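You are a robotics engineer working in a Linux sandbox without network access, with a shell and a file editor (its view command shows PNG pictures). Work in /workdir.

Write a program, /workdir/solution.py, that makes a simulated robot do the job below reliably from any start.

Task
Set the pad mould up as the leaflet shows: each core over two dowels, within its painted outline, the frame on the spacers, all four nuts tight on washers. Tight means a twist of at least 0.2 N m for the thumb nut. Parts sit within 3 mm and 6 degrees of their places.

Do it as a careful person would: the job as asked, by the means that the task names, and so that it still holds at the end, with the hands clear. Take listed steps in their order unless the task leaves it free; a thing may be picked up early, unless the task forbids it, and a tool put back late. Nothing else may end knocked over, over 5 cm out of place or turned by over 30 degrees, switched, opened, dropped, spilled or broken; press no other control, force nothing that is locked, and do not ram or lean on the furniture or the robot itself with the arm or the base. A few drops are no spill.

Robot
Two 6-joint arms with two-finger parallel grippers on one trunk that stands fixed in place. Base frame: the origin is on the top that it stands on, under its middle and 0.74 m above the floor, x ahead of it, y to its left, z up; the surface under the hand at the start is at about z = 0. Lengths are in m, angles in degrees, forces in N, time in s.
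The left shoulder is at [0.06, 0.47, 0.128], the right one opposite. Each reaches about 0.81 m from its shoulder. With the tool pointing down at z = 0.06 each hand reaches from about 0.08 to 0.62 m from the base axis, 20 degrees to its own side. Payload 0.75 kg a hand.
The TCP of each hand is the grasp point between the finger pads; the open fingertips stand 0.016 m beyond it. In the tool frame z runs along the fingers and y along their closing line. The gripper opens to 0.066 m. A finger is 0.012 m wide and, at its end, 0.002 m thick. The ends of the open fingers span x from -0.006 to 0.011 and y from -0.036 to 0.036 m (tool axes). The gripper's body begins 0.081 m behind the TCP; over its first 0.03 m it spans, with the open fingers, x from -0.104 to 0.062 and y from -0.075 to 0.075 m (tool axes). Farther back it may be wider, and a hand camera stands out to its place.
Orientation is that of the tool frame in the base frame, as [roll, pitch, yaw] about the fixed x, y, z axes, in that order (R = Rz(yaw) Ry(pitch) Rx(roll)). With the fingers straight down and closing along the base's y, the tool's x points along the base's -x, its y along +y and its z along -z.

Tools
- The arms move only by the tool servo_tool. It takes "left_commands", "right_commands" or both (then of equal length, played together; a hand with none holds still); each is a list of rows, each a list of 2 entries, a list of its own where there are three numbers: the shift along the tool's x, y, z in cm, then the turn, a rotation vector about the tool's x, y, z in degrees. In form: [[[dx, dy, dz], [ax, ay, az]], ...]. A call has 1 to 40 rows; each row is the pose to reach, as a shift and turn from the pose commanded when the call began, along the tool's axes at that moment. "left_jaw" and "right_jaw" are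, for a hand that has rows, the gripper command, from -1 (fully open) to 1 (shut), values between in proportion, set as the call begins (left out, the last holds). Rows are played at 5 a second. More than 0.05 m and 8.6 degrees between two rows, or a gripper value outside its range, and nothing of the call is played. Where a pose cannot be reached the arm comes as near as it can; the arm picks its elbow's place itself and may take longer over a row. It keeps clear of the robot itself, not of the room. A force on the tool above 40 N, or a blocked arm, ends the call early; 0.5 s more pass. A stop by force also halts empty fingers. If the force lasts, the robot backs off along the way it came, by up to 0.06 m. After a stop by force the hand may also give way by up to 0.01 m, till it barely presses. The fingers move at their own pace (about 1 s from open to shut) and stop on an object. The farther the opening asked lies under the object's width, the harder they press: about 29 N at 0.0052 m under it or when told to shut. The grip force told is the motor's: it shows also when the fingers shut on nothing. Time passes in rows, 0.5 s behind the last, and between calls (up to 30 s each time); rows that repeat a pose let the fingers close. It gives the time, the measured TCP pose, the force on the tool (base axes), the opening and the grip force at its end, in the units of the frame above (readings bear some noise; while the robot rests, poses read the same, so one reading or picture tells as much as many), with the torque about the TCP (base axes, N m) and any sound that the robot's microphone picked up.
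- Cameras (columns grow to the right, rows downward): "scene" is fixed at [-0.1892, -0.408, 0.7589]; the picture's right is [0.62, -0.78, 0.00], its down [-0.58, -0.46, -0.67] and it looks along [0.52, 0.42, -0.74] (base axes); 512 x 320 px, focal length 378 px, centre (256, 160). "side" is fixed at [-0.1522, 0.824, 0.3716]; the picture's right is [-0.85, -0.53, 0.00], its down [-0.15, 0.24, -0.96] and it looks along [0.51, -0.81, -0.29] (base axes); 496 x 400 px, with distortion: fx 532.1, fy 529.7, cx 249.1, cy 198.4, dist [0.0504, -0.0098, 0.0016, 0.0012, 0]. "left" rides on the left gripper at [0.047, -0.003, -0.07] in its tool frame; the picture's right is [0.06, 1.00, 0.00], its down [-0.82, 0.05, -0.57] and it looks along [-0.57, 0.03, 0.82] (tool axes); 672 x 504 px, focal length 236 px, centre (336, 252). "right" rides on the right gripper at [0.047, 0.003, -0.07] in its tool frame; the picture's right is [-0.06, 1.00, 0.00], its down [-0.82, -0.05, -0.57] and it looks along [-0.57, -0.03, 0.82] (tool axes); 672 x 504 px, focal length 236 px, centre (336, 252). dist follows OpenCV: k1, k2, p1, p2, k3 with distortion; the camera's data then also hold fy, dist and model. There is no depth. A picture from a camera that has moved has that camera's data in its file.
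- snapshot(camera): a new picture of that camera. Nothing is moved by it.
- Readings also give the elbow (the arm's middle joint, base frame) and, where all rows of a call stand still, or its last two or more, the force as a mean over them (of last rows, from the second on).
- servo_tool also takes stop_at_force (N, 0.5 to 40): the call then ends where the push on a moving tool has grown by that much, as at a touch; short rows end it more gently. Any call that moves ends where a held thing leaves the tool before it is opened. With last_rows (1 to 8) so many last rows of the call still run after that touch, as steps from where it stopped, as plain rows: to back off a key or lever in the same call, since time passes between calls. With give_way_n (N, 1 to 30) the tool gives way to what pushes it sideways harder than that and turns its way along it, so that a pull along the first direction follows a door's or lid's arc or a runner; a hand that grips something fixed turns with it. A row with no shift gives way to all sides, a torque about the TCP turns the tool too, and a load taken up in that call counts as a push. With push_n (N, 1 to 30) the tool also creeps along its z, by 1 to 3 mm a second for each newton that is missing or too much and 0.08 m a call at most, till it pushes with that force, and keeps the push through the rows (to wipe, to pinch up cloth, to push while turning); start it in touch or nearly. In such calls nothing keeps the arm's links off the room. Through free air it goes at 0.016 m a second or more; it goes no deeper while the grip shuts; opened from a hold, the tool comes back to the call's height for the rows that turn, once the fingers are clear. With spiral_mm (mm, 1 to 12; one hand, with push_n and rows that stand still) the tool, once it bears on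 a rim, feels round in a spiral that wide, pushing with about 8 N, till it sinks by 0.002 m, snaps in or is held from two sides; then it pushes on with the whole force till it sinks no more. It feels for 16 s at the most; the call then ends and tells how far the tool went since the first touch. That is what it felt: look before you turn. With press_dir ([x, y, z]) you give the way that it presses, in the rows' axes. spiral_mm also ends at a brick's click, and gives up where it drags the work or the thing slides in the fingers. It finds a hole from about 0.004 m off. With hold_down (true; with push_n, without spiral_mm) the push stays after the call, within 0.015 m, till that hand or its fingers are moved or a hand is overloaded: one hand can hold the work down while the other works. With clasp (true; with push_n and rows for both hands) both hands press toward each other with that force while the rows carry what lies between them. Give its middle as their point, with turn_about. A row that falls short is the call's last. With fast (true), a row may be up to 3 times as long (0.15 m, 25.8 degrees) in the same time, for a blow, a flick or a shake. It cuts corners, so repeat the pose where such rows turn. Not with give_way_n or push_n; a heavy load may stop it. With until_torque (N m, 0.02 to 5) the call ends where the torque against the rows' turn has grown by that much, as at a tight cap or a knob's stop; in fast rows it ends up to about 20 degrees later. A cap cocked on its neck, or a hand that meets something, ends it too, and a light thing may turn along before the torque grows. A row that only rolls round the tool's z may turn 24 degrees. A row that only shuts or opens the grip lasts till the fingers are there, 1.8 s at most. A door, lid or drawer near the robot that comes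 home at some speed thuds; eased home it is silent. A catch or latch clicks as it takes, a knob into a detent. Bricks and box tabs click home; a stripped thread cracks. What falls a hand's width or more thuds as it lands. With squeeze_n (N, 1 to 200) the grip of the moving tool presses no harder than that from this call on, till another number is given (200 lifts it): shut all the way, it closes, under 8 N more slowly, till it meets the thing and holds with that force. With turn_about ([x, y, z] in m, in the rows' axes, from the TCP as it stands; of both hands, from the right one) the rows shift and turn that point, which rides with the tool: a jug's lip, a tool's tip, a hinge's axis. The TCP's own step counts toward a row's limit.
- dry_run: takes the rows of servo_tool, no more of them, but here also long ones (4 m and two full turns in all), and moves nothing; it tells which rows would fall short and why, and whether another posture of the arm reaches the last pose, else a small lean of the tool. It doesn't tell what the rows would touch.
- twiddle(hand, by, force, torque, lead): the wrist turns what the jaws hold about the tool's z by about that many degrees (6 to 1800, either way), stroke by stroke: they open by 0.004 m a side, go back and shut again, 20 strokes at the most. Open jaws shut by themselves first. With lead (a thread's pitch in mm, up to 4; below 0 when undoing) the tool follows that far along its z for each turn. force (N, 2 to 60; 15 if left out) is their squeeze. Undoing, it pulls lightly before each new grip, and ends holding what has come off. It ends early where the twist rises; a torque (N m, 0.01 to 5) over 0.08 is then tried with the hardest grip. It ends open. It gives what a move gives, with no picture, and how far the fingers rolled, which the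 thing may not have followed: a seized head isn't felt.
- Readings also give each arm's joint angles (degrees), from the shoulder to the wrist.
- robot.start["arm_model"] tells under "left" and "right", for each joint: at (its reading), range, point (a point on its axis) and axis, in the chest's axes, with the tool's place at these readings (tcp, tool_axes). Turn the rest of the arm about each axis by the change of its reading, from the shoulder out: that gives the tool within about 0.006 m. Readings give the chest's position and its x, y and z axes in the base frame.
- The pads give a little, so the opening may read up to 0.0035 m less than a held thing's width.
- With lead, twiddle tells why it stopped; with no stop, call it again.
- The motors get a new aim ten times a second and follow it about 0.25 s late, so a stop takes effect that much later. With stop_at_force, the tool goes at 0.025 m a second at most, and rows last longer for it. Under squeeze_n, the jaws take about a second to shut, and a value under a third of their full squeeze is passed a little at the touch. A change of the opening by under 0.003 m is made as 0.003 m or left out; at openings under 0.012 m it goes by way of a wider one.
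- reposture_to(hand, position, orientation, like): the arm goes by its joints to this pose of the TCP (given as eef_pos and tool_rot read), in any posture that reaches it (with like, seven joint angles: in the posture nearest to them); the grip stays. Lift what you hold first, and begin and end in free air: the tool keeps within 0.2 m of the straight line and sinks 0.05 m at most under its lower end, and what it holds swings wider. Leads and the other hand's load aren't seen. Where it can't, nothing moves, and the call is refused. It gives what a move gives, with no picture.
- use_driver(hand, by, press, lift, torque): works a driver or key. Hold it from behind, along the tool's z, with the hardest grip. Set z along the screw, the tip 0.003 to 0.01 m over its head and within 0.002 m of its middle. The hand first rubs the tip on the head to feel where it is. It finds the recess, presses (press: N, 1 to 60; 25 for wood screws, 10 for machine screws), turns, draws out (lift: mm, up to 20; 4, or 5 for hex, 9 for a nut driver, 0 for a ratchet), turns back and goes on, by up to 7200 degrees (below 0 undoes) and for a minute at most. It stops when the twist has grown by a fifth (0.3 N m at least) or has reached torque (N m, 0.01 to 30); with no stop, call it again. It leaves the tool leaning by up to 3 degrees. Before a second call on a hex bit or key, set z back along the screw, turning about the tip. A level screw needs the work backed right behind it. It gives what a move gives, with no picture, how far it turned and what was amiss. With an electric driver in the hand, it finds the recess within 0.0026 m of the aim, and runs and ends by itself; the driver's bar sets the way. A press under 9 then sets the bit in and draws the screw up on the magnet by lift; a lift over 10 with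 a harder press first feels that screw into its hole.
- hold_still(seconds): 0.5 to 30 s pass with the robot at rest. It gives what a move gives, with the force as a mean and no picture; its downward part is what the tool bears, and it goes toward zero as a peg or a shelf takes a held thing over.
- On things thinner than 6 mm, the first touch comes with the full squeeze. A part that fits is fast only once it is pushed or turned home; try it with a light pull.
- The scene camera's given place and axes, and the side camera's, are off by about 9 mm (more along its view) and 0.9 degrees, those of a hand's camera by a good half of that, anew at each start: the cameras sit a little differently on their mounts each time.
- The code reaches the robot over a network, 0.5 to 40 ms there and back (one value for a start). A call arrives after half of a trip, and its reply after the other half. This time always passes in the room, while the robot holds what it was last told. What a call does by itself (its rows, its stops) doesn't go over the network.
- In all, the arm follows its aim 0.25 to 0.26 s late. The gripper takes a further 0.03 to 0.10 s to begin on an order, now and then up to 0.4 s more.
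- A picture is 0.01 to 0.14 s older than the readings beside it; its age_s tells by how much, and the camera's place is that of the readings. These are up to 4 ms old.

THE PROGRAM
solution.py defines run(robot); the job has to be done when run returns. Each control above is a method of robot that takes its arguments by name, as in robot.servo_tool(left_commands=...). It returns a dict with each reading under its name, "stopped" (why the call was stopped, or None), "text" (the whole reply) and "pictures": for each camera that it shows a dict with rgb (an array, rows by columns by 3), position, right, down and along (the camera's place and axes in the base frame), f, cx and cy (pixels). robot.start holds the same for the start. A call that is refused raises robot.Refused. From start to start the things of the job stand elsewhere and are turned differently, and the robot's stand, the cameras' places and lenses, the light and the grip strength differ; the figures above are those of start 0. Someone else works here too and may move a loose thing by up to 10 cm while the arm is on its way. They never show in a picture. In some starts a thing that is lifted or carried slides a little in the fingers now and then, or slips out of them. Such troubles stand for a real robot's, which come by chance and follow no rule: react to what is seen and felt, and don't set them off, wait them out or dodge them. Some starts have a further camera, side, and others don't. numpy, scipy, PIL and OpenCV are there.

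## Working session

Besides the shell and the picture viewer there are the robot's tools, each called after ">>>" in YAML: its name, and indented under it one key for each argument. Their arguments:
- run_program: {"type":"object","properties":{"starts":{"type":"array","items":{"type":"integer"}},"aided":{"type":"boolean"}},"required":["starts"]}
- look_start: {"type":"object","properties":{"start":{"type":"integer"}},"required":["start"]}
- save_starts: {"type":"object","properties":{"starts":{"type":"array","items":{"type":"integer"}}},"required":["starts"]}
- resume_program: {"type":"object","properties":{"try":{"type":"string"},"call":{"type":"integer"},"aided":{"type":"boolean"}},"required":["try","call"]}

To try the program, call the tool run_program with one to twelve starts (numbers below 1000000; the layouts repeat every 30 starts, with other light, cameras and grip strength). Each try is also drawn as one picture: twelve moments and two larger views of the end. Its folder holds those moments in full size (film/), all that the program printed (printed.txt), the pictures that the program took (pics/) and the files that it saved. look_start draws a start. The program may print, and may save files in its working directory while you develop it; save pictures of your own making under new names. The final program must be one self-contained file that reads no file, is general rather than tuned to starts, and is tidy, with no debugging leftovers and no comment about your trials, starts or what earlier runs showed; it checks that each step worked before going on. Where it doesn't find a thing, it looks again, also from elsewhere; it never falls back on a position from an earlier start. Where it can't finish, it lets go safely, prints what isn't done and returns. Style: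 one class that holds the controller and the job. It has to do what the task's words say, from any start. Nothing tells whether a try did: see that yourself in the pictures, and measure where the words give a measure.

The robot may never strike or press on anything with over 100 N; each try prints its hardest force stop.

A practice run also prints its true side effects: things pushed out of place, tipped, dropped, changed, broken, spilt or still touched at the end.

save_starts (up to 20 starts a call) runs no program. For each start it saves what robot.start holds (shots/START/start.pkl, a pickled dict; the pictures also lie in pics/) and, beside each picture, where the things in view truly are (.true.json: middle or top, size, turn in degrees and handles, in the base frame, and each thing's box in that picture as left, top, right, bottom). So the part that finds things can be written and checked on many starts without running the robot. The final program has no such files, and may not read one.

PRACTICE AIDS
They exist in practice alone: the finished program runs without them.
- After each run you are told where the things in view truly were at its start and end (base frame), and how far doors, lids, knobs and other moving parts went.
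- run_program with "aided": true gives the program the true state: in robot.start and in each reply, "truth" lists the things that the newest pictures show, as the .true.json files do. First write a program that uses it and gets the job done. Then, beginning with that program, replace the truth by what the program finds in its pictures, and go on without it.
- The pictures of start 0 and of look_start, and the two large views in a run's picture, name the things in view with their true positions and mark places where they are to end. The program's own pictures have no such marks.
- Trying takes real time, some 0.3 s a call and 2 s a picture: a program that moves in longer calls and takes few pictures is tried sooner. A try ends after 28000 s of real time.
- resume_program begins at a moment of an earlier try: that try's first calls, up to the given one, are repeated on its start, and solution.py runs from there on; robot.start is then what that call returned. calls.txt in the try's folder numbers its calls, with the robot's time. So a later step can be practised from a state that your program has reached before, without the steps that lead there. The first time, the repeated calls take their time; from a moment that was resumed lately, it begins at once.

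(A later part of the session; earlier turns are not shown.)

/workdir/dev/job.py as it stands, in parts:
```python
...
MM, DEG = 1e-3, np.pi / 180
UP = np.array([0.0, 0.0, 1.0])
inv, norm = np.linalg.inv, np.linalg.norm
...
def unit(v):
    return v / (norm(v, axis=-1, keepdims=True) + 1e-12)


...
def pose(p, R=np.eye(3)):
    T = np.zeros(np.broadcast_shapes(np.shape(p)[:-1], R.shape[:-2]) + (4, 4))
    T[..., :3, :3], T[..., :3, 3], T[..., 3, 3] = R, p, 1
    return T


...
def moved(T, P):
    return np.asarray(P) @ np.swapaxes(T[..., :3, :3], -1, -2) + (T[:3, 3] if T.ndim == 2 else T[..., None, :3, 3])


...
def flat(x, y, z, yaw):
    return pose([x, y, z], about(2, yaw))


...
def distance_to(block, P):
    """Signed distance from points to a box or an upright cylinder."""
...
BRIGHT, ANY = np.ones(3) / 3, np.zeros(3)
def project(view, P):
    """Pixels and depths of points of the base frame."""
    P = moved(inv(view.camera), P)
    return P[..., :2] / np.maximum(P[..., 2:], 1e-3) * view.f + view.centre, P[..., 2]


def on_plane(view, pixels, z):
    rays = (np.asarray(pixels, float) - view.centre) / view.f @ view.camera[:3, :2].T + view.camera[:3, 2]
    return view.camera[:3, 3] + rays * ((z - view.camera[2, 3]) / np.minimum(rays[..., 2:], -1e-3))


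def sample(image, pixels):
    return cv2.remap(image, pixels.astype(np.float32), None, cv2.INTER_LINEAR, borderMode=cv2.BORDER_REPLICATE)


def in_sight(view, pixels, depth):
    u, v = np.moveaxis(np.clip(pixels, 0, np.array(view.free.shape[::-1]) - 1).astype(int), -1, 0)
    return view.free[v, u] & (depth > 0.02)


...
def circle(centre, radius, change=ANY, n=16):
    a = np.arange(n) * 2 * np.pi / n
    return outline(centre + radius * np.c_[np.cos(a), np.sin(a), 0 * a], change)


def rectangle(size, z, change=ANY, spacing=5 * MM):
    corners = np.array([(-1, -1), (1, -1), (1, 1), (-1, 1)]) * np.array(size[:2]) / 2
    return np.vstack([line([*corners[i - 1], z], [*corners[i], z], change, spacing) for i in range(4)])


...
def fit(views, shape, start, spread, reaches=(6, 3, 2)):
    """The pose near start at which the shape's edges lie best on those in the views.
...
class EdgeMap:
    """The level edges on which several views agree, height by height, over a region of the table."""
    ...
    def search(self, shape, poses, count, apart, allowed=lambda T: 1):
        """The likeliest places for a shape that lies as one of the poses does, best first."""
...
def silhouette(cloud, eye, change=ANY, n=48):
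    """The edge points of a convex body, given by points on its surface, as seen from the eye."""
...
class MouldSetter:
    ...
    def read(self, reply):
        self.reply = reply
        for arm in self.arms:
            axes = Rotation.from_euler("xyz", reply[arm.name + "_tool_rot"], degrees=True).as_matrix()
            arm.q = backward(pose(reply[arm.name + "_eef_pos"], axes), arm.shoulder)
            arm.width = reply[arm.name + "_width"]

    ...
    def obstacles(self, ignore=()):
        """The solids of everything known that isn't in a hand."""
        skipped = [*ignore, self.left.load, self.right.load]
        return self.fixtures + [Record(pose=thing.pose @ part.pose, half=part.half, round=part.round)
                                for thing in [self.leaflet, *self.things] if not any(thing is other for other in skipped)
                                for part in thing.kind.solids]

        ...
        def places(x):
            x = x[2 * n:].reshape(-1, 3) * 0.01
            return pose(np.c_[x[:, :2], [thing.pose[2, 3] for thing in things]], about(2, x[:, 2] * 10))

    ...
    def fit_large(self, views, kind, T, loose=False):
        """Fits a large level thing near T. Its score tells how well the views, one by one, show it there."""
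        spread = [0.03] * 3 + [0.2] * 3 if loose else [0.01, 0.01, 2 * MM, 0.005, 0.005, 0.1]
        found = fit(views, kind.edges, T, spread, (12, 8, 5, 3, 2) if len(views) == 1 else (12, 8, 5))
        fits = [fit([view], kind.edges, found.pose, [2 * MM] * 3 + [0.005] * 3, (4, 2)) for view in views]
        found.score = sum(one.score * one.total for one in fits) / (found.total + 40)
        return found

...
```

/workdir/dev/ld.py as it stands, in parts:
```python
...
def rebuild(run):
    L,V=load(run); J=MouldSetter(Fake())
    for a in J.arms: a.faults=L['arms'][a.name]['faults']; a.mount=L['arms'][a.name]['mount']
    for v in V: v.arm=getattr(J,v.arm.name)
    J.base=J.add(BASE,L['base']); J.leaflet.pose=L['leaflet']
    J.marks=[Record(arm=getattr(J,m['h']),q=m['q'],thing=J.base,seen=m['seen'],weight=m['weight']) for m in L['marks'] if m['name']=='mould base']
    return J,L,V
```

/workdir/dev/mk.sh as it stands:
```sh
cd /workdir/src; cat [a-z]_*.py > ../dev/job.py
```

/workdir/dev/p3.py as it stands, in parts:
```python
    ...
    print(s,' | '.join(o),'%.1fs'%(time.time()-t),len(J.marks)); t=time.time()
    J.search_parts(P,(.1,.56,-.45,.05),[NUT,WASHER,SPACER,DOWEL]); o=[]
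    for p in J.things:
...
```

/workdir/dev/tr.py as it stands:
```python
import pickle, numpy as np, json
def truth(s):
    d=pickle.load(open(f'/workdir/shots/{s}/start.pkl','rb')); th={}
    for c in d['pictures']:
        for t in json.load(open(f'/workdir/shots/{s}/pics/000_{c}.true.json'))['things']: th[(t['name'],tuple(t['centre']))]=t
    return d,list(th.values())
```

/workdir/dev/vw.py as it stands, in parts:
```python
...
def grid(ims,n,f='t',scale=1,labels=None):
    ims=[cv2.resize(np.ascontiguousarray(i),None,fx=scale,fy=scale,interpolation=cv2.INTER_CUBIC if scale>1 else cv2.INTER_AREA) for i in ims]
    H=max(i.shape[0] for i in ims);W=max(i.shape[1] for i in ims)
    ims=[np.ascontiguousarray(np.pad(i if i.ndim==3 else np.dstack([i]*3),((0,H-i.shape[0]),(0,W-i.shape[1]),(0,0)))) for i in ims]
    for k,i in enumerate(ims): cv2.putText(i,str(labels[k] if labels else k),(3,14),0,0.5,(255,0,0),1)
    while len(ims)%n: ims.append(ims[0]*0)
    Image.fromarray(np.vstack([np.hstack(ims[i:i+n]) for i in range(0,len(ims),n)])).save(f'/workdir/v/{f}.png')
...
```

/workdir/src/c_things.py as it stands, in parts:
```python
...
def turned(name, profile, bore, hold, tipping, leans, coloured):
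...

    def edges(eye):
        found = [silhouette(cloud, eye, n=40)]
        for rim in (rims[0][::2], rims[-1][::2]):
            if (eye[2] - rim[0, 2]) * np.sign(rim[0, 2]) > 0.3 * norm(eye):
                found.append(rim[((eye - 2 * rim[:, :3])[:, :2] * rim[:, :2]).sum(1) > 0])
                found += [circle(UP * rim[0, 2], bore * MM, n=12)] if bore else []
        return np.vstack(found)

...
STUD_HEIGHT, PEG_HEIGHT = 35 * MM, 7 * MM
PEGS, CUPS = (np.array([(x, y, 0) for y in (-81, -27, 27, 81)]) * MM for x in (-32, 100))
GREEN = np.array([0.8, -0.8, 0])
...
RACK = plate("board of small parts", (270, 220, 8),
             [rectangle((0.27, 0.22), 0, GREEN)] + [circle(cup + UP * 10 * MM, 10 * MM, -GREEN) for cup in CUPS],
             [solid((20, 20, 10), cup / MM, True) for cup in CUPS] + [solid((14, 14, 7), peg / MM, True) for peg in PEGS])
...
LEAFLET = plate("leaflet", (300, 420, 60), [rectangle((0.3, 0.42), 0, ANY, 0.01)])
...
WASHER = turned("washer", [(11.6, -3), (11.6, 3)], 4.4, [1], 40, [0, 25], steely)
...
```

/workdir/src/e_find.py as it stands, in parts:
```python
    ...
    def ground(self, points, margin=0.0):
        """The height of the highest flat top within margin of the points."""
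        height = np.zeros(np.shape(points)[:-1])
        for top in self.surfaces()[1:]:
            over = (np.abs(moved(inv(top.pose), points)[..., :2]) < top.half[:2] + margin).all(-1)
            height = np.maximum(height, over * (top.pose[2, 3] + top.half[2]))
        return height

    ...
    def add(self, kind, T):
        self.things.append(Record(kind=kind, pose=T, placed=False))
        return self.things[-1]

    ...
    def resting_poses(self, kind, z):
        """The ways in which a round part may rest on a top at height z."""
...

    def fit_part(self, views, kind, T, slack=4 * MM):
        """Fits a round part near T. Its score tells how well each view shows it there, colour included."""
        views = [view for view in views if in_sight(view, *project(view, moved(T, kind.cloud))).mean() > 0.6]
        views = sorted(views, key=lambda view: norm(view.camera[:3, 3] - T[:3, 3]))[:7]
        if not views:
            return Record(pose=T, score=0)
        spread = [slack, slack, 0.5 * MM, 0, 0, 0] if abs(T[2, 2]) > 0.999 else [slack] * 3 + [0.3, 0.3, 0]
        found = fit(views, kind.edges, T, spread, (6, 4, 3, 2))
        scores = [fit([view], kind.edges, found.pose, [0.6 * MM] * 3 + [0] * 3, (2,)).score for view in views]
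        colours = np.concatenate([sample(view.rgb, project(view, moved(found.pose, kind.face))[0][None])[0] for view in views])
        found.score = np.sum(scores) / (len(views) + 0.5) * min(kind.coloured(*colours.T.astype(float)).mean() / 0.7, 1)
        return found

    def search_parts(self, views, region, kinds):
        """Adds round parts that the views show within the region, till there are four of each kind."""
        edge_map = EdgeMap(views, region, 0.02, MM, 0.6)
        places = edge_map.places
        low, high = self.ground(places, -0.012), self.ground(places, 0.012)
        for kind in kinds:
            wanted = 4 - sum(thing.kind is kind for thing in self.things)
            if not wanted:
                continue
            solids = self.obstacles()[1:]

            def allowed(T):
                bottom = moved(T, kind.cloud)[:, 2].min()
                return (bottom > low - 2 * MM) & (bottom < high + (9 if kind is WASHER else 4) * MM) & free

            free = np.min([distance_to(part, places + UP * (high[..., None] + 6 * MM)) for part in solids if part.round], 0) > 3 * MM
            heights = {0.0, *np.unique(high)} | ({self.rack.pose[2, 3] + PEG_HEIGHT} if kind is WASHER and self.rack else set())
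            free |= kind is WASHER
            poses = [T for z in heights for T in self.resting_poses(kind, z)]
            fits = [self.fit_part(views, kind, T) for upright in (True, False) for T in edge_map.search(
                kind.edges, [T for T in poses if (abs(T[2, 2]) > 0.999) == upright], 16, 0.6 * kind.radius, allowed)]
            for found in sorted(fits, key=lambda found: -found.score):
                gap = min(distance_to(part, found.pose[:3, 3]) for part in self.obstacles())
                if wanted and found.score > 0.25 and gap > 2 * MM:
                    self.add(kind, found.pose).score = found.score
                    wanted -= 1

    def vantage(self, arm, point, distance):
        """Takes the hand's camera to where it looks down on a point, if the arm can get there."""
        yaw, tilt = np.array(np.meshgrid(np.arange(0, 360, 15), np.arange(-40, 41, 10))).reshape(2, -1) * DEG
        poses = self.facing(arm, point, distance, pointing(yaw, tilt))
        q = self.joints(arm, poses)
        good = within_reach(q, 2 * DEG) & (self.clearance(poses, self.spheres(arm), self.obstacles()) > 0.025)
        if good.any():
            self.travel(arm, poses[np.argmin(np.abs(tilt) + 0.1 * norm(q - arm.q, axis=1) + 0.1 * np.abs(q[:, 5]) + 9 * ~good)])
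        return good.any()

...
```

View /workdir/v/t.png

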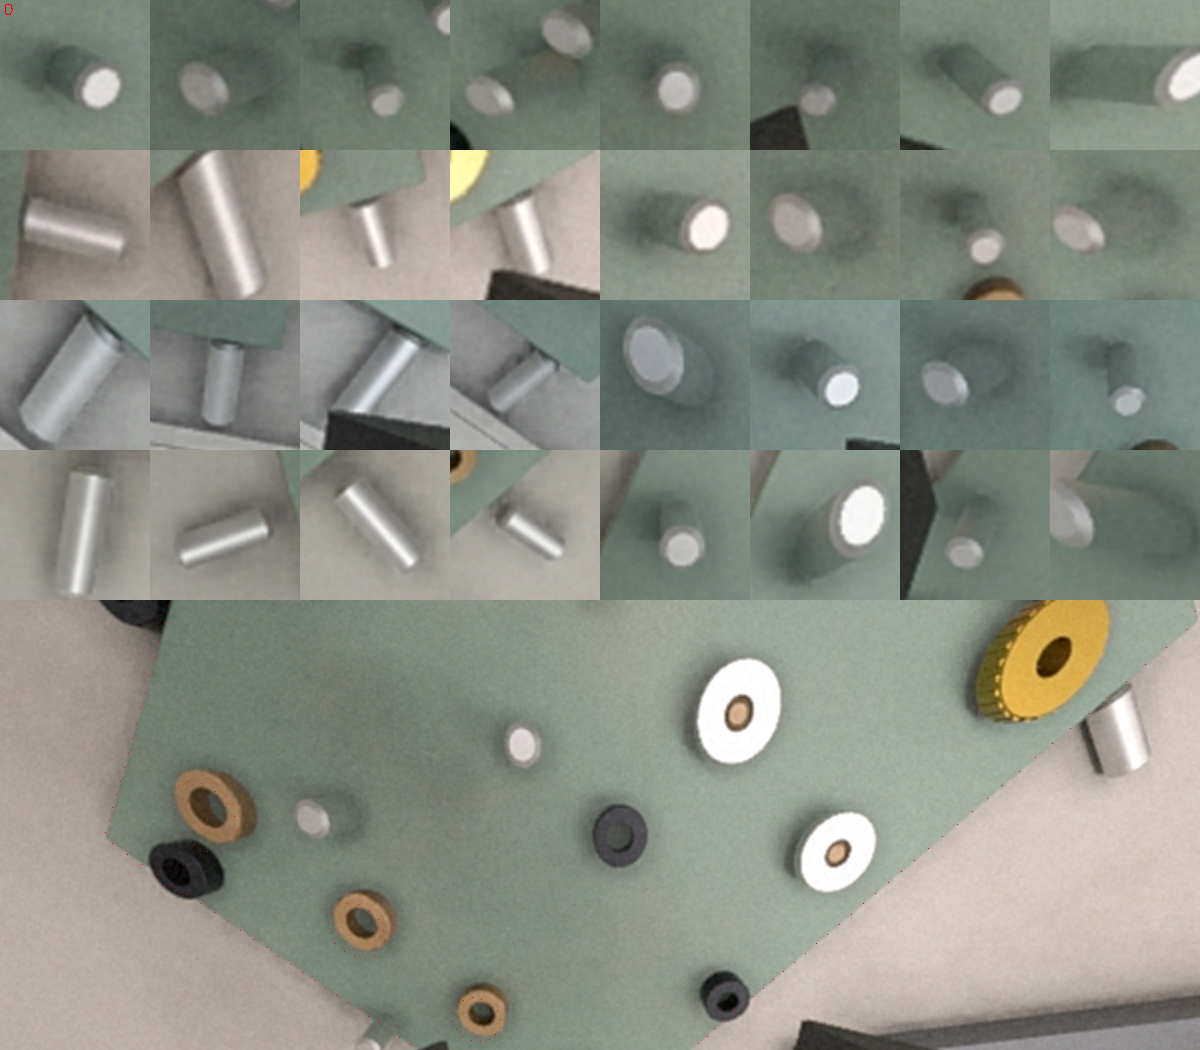

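```bash
cd /workdir/src; python - <<'E'
s=open('c_things.py').read()
s=s.replace('''[circle(cup + UP * 10 * MM, 10 * MM, -GREEN) for cup in CUPS],''','''[circle(cup + UP * 10 * MM, r * MM, n=12) for cup in CUPS for r in (5.5, 10)],''')
s=s.replace('''    def edges(eye):
        found = [silhouette(cloud, eye, n=40)]
''','''    def edges(eye):
        if not bore:
            # A solid steel pin mirrors its surroundings: it shows by its end, or as a bar on its shadow.
            end_on = abs(eye[2]) > 0.55 * norm(eye)
            return circle(UP * np.sign(eye[2]) * (height - 1) / 2 * MM, (radius - 0.5) * MM) if end_on else silhouette(cloud, eye, -BRIGHT, 40)
        found = [silhouette(cloud, eye, n=40)]
''').replace('''                found += [circle(UP * rim[0, 2], bore * MM, n=12)] if bore else []
''','''                found.append(circle(UP * rim[0, 2], bore * MM, n=12))
''')
open('c_things.py','w').write(s)
s=open('e_find.py').read()
s=s.replace('''        spread = [slack, slack, 0.5 * MM, 0, 0, 0] if abs(T[2, 2]) > 0.999 else [slack] * 3 + [0.3, 0.3, 0]
''','''        lean = np.arccos(min(abs(T[2, 2]), 1))
        spread = ([slack, slack, 0, 0, 0, 0] if lean < 3 * DEG else [0, slack, slack, 0.3, 0, 0] if lean > 87 * DEG
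                  else [slack] * 3 + [0.3, 0.3, 0])
''')
open('e_find.py','w').write(s)
E
cd ../dev; sh mk.sh; cat >> ld.py <<'E'
def mosaic(V,region,z=.012,res=.001,things=()):
    x,y=np.meshgrid(np.arange(region[1],region[0],-res),np.arange(region[3],region[2],-res),indexing='ij'); X=np.dstack([x,y,0*x+z]); acc=0;w=1e-30
    for v in V:
        p,d=project(v,X); r=X-v.camera[:3,3]; k=(in_sight(v,p,d)*(np.maximum(-unit(r)[...,2],0)/norm(r,axis=2)*.2)**12)[...,None]
        acc=acc+k*sample(v.rgb,p); w=w+k
    M=(acc/w).astype(np.uint8)
    for t in things:
        c=(int((region[3]-t.pose[1,3])/res),int((region[1]-t.pose[0,3])/res)); cv2.putText(M,t.kind.name[0],(c[0]+8,c[1]-8),0,.5,(255,0,0)); cv2.circle(M,c,1,(255,0,0),-1)
    return M
E
cat >> p3.py <<'E'
    cv2.imwrite(f'/tmp/m{s}.png',mosaic(V,(.05,.6,-.55,.1),res=.0015,things=[t for t in J.things if t.kind.round]))
E
python p3.py 1 2 3 5 > /tmp/a & python p3.py 9 17 22 23; wait; cat /tmp/a; python -c "
from vw import *
S='1 3 5 9 22 23'.split(); grid([cv2.imread(f'/tmp/m{s}.png') for s in S],3,labels=S)"
```

```text
9 board  0.66(-0) | clamp  0.76(3 -0) | left p 0.49(3 -1) | right  0.57(3 -0) | board  0.46(1) 6.4s 50
   16 n 0.62[z17 2] n 0.61[z17 1] n 0.60[z17 9] n 0.46[z7 0] w 0.76(-6,2,2) w 0.74(-6,2,2) w 0.72(-6,2,2) w 0.69(-6,2,2 1/0) s 0.68(-6,0,2 2/0) s 0.66(-7,1,2 2/0) s 0.65(-6,1,2 1/0) s 0.54(-6,1,0) d 0.49(-6,0,-0) d 0.44(-6,1,-1) d 0.42(-5,1,0 90/90) d 0.36(-6,0,-0) 22.5s
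17 board  0.46(180) | clamp  0.81(4 0) | left p 0.45(4 -1) | right  0.48(2 -0) | board  0.54(180) 6.3s 42
   16 n 0.69[z8 1] n 0.56[z13 52] n 0.52[z15 0] n 0.46[z15 0] w 0.75(-6,-1,1) w 0.75(-6,-1,0) w 0.72(-7,-1,1 1/0) w 0.68(-7,-1,0) s 0.77(-6,-2,1) s 0.70(-6,-2,1 90/90) s 0.67(-7,-3,0) s 0.63(-6,-2,0) d 0.46(-8,-2,-0) d 0.44(-7,-2,-0) d 0.38(-7,0,-1) d 0.38(-6,1,-0) 19.7s
22 board  0.48(-179) | clamp  0.76(8 0) | left p 0.46(8 -1) | right  0.50(7 -0) | board  0.53(179) 5.9s 40
   15 n 0.55[z15 0] n 0.51[z7 0] n 0.45[z8 22] w 0.70(1,-3,1 2/0) w 0.70(1,-3,1 2/0) w 0.68(0,-4,1 1/0) w 0.57(-0,-4,1 4/0) s 0.67(1,-3,0) s 0.62(1,-3,1 90/90) s 0.61(0,-6,0) s 0.60(0,-2,0) d 0.50(-1,-5,-0) d 0.42(-1,-4,-0) d 0.41(-1,-5,-0) d 0.35(1,-2,-0) 19.6s
23 board  0.66(-180) | clamp  0.68(7 0) | left p 0.62(6 0) | right  0.62(6 1) | board  0.50(-180) 6.3s 45
   13 n 0.43[z19 11] w 0.57(-3,2,2 6/0) w 0.53(-1,3,3 4/0) w 0.48(-3,2,3 8/0) w 0.46(-2,2,3 9/0) s 0.68(-3,1,2 2/0) s 0.51(-3,3,0) s 0.45(-2,3,0) s 0.26(-1,2,0) d 0.46(-1,3,-0) d 0.37(-1,4,-0) d 0.35(-2,3,-0) d 0.28(-181,65,30 0/90) 20.2s
1 board of large parts NONE | clamp  0.70(6 0) | left pad core NONE | right pad core NONE | board  0.42(-0) 6.5s 44
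   15 n 0.66[z9 1] n 0.56[z17 6] n 0.26[z7 0] w 0.70(3,-2,1 1/0) w 0.69(3,-2,1 1/0) w 0.69(3,-2,2) w 0.68(3,-2,1 2/0) s 0.64(3,-3,1 3/0) s 0.63(3,-2,1 90/90) s 0.61(3,-3,1 2/0) s 0.58(2,-3,1) d 0.45(3,-2,-1) d 0.39(3,-1,-0) d 0.35(3,-2,-0) d 0.29(2,-2,0 90/90) 21.6s
2 board  0.79(-180) | clamp  0.74(1 0) | left p 0.62(1 0) | right  0.54(1 -0) | board  0.43(1) 6.4s 46
   16 n 0.64[z17 3] n 0.57[z17 5] n 0.47[z7 0] n 0.41[z7 0] w 0.75(0,2,1 1/0) w 0.74(1,2,1) w 0.69(1,2,1 1/0) w 0.68(1,2,1 2/0) s 0.71(0,2,2 1/0) s 0.62(0,1,1 2/0) s 0.58(1,1,1) s 0.56(1,2,1 1/0) d 0.49(1,2,-0) d 0.47(0,1,-0) d 0.45(1,2,-1) d 0.37(1,1,-0) 20.7s
3 board  0.74(180) | clamp  0.72(6 -0) | left p 0.52(5 -1) | right  0.54(5 0) | board  0.54(179) 5.7s 47
   15 n 0.65[z16 2] n 0.62[z17 3] n 0.53[z9 11] w 0.72(2,-1,2) w 0.71(2,-1,2) w 0.70(2,-1,2 1/0) w 0.46(1,-0,0) s 0.57(2,-2,3 3/0) s 0.56(3,-1,0) s 0.49(3,-1,0) s 0.42(2,-3,0) d 0.48(3,-1,-0) d 0.43(2,-1,-0) d 0.35(3,-1,-0) d 0.33(0,-3,8 90/90) 19.4s
5 board  0.63(-178) | clamp  0.68(2 -0) | left p 0.52(3 0) | right  0.51(1 -1) | board  0.46(-0) 6.3s 49
   14 n 0.60[z14 52] n 0.36[z15 0] w 0.72(-3,-1,2) w 0.71(-4,-1,2 1/0) w 0.66(-4,-1,2 3/0) w 0.59(-4,-2,1 3/0) s 0.66(-4,-1,3 4/0) s 0.61(-4,-2,3 1/0) s 0.57(-3,-2,4 4/0) s 0.43(-4,-2,3 6/0) d 0.54(-3,-2,-0) d 0.51(-3,-2,-0) d 0.40(-3,-2,-0) d 0.40(-2,-1,-0) 20.3s
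```

View /workdir/v/t.png

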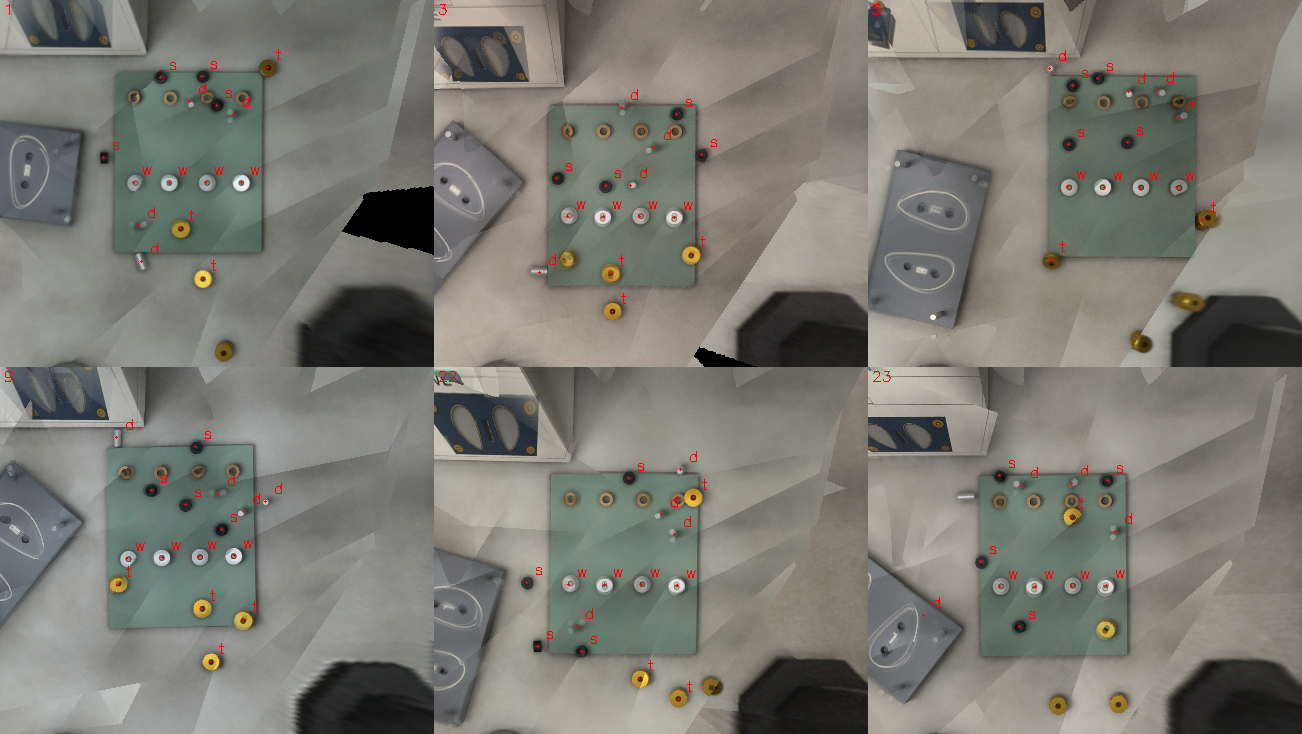

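```bash
cd /workdir/dev; cat > p6.py <<'E'
from ld import *
S=[]
for s,c in(('3',(.307,-.181)),('9',(.347,-.172)),('17',(.349,-.181)),('2',(.365,-.198))):
    J,L,V=rebuild('012_start'+s); P=[v for v in V if v.tag=='parts']
    T=J.fit_large(P,RACK,flat(*c,.008,0)).pose; S+=[(v,T) for v in P[1::2]]
def E(p):
    lx,ly,cx,cy,h,ro,ri,px,pz=np.array(p)*MM
    return [rectangle((lx,ly),0,GREEN),np.vstack([circle(np.array([cx,k*cy,h]),r,n=12) for k in(-3,-1,1,3) for r in(ro,ri)]),np.vstack([circle(np.array([px,k*cy,pz]),r,n=12) for k in(-3,-1,1,3) for r in(.0044,.0116)])]
def sc(p,parts=False):
    e=E(p); A=np.vstack(e); F=[fit([v],lambda _:A,T,[.003]*3+[.01]*3,(6,3,2)) for v,T in S]
    if parts: return [np.mean([fit([v],lambda _:x,f.pose,[0]*6,(2,)).score for (v,T),f in zip(S,F)]) for x in e]
    return sum(f.score*f.total for f in F)/sum(f.total for f in F)
p=[270,220,99,27,10,10,5.5,-32,13]; b=sc(p)
for st in(1,1,.5,.25):
    for i in range(9):
        for d in(-st,st):
            q=list(p); q[i]+=d*(.2 if i==3 else 1); s=sc(q)
            if s>b: b,p=s,q; break
    print(p,b)
print(sc(p,True))
E
python p6.py > /tmp/a & cat > n1.py <<'E'
from ld import *
from tr import truth
X=[]
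for s in range(30):
    d,th=truth(s); p=d['pictures']['scene']; rgb=p['rgb'].astype(float)
    v=Record(camera=pose(p['position'],np.c_[p['right'],p['down'],p['along']]),f=p['f'],centre=np.array([p['cx'],p['cy']]))
    r,g,b=rgb.transpose(2,0,1); m=((r-b>.25*(r+g+b))&(g-b>.62*(r-b))&(r>60)).astype(np.uint8)
    n,lab,st,c=cv2.connectedComponentsWithStats(m); P=[on_plane(v,c[i],.012) for i in range(1,n) if st[i,4]>22]
    X.append('%d:'%s+''.join('(%.0f,%.0f)'%tuple(q[:2]*100) for q in P if q[0]<.55 and q[1]<.1))
print(' '.join(X))
E
python n1.py; wait; cat /tmp/a
```

```text
0:(25,-10)(24,-30)(14,-18)(16,-32) 1:(51,-30)(27,-17)(19,-20)(8,-23) 2:(23,-15)(26,-24)(12,-20)(15,-31) 3:(22,-10)(20,-17)(23,-29)(14,-17) 4:(44,-12)(21,-15)(21,-23) 5:(21,-15)(27,-38)(15,-36) 6:(16,-20)(21,-12)(27,-24) 7:(20,-21)(31,-30)(15,-23)(17,-28) 8:(26,-14)(14,-22)(21,-29) 9:(27,-10)(24,-22)(22,-29) 10:(23,-21)(19,-29)(15,-34) 11:(24,-9)(20,-20)(26,-30)(14,-22) 12:(27,-10)(28,-27)(20,-22)(14,-30) 13:(39,-26)(28,-28)(18,-25)(13,-27) 14:(28,-5)(29,-20)(18,-19)(12,-20) 15:(22,-7)(24,-24)(21,-32)(5,-25) 16:(27,-23)(17,-23)(15,-30) 17:(46,-29)(28,-25)(18,-20)(21,-28) 18:(52,-16)(26,-16) 19:(28,-16)(24,-7)(18,-17)(10,-28) 20:(23,-26)(8,-24)(12,-17)(19,-7) 21:(24,-10)(24,-18)(17,-20)(7,-19) 22:(42,-28)(13,-21)(10,-26)(12,-31) 23:(38,-18)(21,-24) 24:(24,-27)(15,-20)(10,-20) 25:(23,-14)(29,-33) 26:(24,-16)(21,-7)(18,-22) 27:(49,-17)(27,-23)(16,-22)(10,-20) 28:(-74,-8) 29:(27,-9)(27,-23)(14,-30)
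[271, 220, 98, 27.2, 9, 10, 5.5, -32, 13] 0.694255704841028
[271, 221, 97, 27.2, 10, 10, 5.5, -32, 13] 0.762174556913893
[271.5, 221, 97, 27.2, 10, 10, 5.5, -32, 13] 0.7660778642383508
[271.5, 221, 96.75, 27.25, 10, 9.75, 5.75, -32.25, 13] 0.7900112371113445
[np.float64(0.6789429354563264), np.float64(0.8511556465168851), np.float64(0.6859381637802934)]
```

```bash
cd /workdir/src; python - <<'E'
s=open('c_things.py').read()
s=s.replace('for y in (-81, -27, 27, 81)]) * MM for x in (-32, 100))','for y in (-81.2, -27.1, 27.1, 81.2)]) * MM for x in (-32, 96.4))').replace('for r in (5.5, 10)]','for r in (5.7, 9.8)]')
open('c_things.py','w').write(s)
s=open('e_find.py').read()
a=s.index('    def fit_part'); b=s.index('    def vantage')
s=s[:a]+'''    def fit_part(self, views, kind, T, slack=4 * MM):
        """Fits a round part near T. Its score tells how well each view shows it there, colour included."""
        def colour(T):
            colours = np.concatenate([sample(view.rgb, project(view, moved(T, kind.face))[0][None])[0] for view in views])
            return min(kind.coloured(*colours.T.astype(float)).mean() / 0.7, 1)

        views = [view for view in views if in_sight(view, *project(view, moved(T, kind.cloud))).mean() > 0.6]
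        views = sorted(views, key=lambda view: norm(view.camera[:3, 3] - T[:3, 3]))[:6]
        if not views or colour(T) < 0.4:
            return Record(pose=T, score=0)
        lean = np.arccos(min(abs(T[2, 2]), 1))
        spread = ([slack, slack, 0, 0, 0, 0] if lean < 3 * DEG else [0, slack, slack, 0.3, 0, 0] if lean > 87 * DEG
                  else [slack] * 3 + [0.3, 0.3, 0])
        found = fit(views, kind.edges, T, spread, (6, 4, 3))
        scores = [fit([view], kind.edges, found.pose, [0.6 * MM] * 3 + [0] * 3, (2,)).score for view in views]
        found.score = np.sum(scores) / (len(views) + 0.5) * colour(found.pose) * (1 if 0 in spread[:3] else 0.88)
        return found

    def search_parts(self, views, region, kinds):
        """Adds round parts that the views show within the region, till there are four of each kind."""
        edge_map = EdgeMap(views, region, 0.02, MM, 0.6)
        low, high = self.ground(edge_map.places, -0.012), self.ground(edge_map.places, 0.012)
        heights = {*np.unique(low), *np.unique(high)}
        for kind in kinds:
            wanted = 4 - sum(thing.kind is kind for thing in self.things)
            if not wanted:
                continue
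            free = np.ones(low.shape, np.uint8)
            for part in self.obstacles():
                if part.round and not (kind is WASHER and part.half[0] < 8 * MM):
                    middle = (part.pose[:2, 3] - edge_map.places[0, 0, :2]) / MM
                    cv2.circle(free, middle.astype(int).tolist(), int(min(part.half[0], 2 * part.half[2]) / MM + 3), 0, -1)
            free &= (moved(inv(self.leaflet.pose), edge_map.places)[..., 2] > 0) | (
                np.abs(moved(inv(self.leaflet.pose), edge_map.places)[..., 1]) > LEAFLET.size[1] / 2)
            lift = PEG_HEIGHT if kind is WASHER else 0

            def allowed(T):
                bottom = moved(T, kind.cloud)[:, 2].min()
                return free * (bottom > low - 2 * MM) * (bottom < high + lift + 2 * MM)

            poses = [T for z in heights | {RACK.size[2] + lift} for T in self.resting_poses(kind, z)]
            fits = [self.fit_part(views, kind, T) for lean in kind.leans for T in edge_map.search(
                kind.edges, [T for T in poses if abs(T[2, 2] - np.cos(lean)) < 0.01], 20, 0.8 * kind.radius, allowed)]
            for found in sorted(fits, key=lambda found: -found.score):
                gap = min(distance_to(part, found.pose[:3, 3]) for part in self.obstacles())
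                if wanted and found.score > 0.25 and gap > 2 * MM:
                    self.add(kind, found.pose).score = found.score
                    wanted -= 1

'''+s[b:]
open('e_find.py','w').write(s)
E
cd ../dev; sh mk.sh; sed -i 's/(.1,.56,-.45,.05)/(.02,.56,-.45,.05)/' p3.py; python p3.py 1 3 5 > /tmp/a & python p3.py 9 22 23; wait; cat /tmp/a
```

```text
9 board  0.66(-0) | clamp  0.76(3 -0) | left p 0.49(3 -1) | right  0.57(3 -0) | board  0.71(1) 6.5s 56
   16 n 0.60[z15 0] n 0.56[z7 0] n 0.54[z15 0] n 0.53[z15 0] w 0.74(-7,2,0) w 0.70(-6,2,0) w 0.69(-6,2,0) w 0.67(-6,1,0) s 0.63(-6,1,0) s 0.62(-7,1,0) s 0.61(-6,0,0) s 0.57(-6,1,1 3/0) d 0.56(-8,1,-1) d 0.46(-7,1,-0) d 0.44(-6,1,-0 90/90) d 0.43(-8,1,-0) 20.2s
22 board  0.48(-179) | clamp  0.76(8 0) | left p 0.46(8 -1) | right  0.50(7 -0) | board  0.75(-1) 5.8s 48
   16 n 0.56[z15 0] n 0.52[z7 0] n 0.30[z7 0] n 0.28[z7 180] w 0.68(1,-3,0) w 0.68(-0,-4,0) w 0.65(0,-3,0) w 0.57(-1,-4,0) s 0.63(1,-3,0) s 0.62(1,-3,1 90/90) s 0.61(0,-2,0) s 0.58(-0,-6,0) d 0.51(-1,-5,-0) d 0.41(-1,-4,-0) d 0.39(-1,-5,-0) d 0.35(1,-3,-1) 19.0s
23 board  0.66(-180) | clamp  0.68(7 0) | left p 0.62(6 0) | right  0.62(6 1) | board  0.72(0) 6.2s 53
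   16 n 0.56[z15 0] n 0.45[z7 0] n 0.37[z15 0] n 0.32[z7 0] w 0.63(-3,2,0) w 0.59(-2,2,0) w 0.59(-2,2,0) w 0.57(-2,4,0) s 0.64(-3,2,0) s 0.59(-3,3,2 3/0) s 0.56(-2,3,0) s 0.45(-1,4,3 6/0) d 0.51(-1,3,-0) d 0.47(-2,4,-0) d 0.37(-2,3,-0) d 0.27(-181,65,30 0/90) 19.2s
1 board of large parts NONE | clamp  0.70(6 0) | left pad core NONE | right pad core NONE | board  0.63(-0) 6.5s 49
   16 n 0.65[z7 0] n 0.53[z15 0] n 0.46[z9 16] n 0.30[z7 0] w 0.69(3,-2,0) w 0.68(2,-2,0) w 0.68(2,-2,0) w 0.65(2,-2,0) s 0.67(3,-3,1 90/90) s 0.61(3,-3,0) s 0.57(2,-3,0) s 0.54(2,-3,0) d 0.45(1,-3,-0) d 0.43(3,-1,-0) d 0.41(1,-3,-0) d 0.29(2,-3,0 90/90) 20.3s
3 board  0.74(180) | clamp  0.72(6 -0) | left p 0.52(5 -1) | right  0.54(5 0) | board  0.76(-1) 5.9s 56
   16 n 0.63[z15 0] n 0.58[z15 0] n 0.55[z7 0] n 0.50[z15 0] w 0.68(2,-1,0) w 0.66(2,-1,0) w 0.62(2,-1,2) w 0.57(1,-1,0) s 0.61(2,-1,2 4/0) s 0.58(3,-1,0) s 0.49(2,-2,0) s 0.49(1,-2,0) d 0.47(2,-2,-1) d 0.39(2,-1,-1) d 0.39(2,-1,-0) d 0.39(3,0,-0 90/90) 20.0s
5 board  0.63(-178) | clamp  0.68(2 -0) | left p 0.52(3 0) | right  0.51(1 -1) | board  0.68(-0) 6.0s 51
   15 n 0.53[z13 52] n 0.30[z21 90] n 0.27[z7 0] w 0.68(-4,-2,0) w 0.65(-3,-2,0) w 0.63(-4,-1,2) w 0.59(-4,-2,0) s 0.57(-3,-1,0) s 0.52(-3,-3,0) s 0.50(-3,-2,3 3/0) s 0.44(-4,-1,2 8/0) d 0.56(-4,-2,-0) d 0.54(-4,-2,-1) d 0.47(-2,-1,-0) d 0.41(-3,-2,-0) 18.4s
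```

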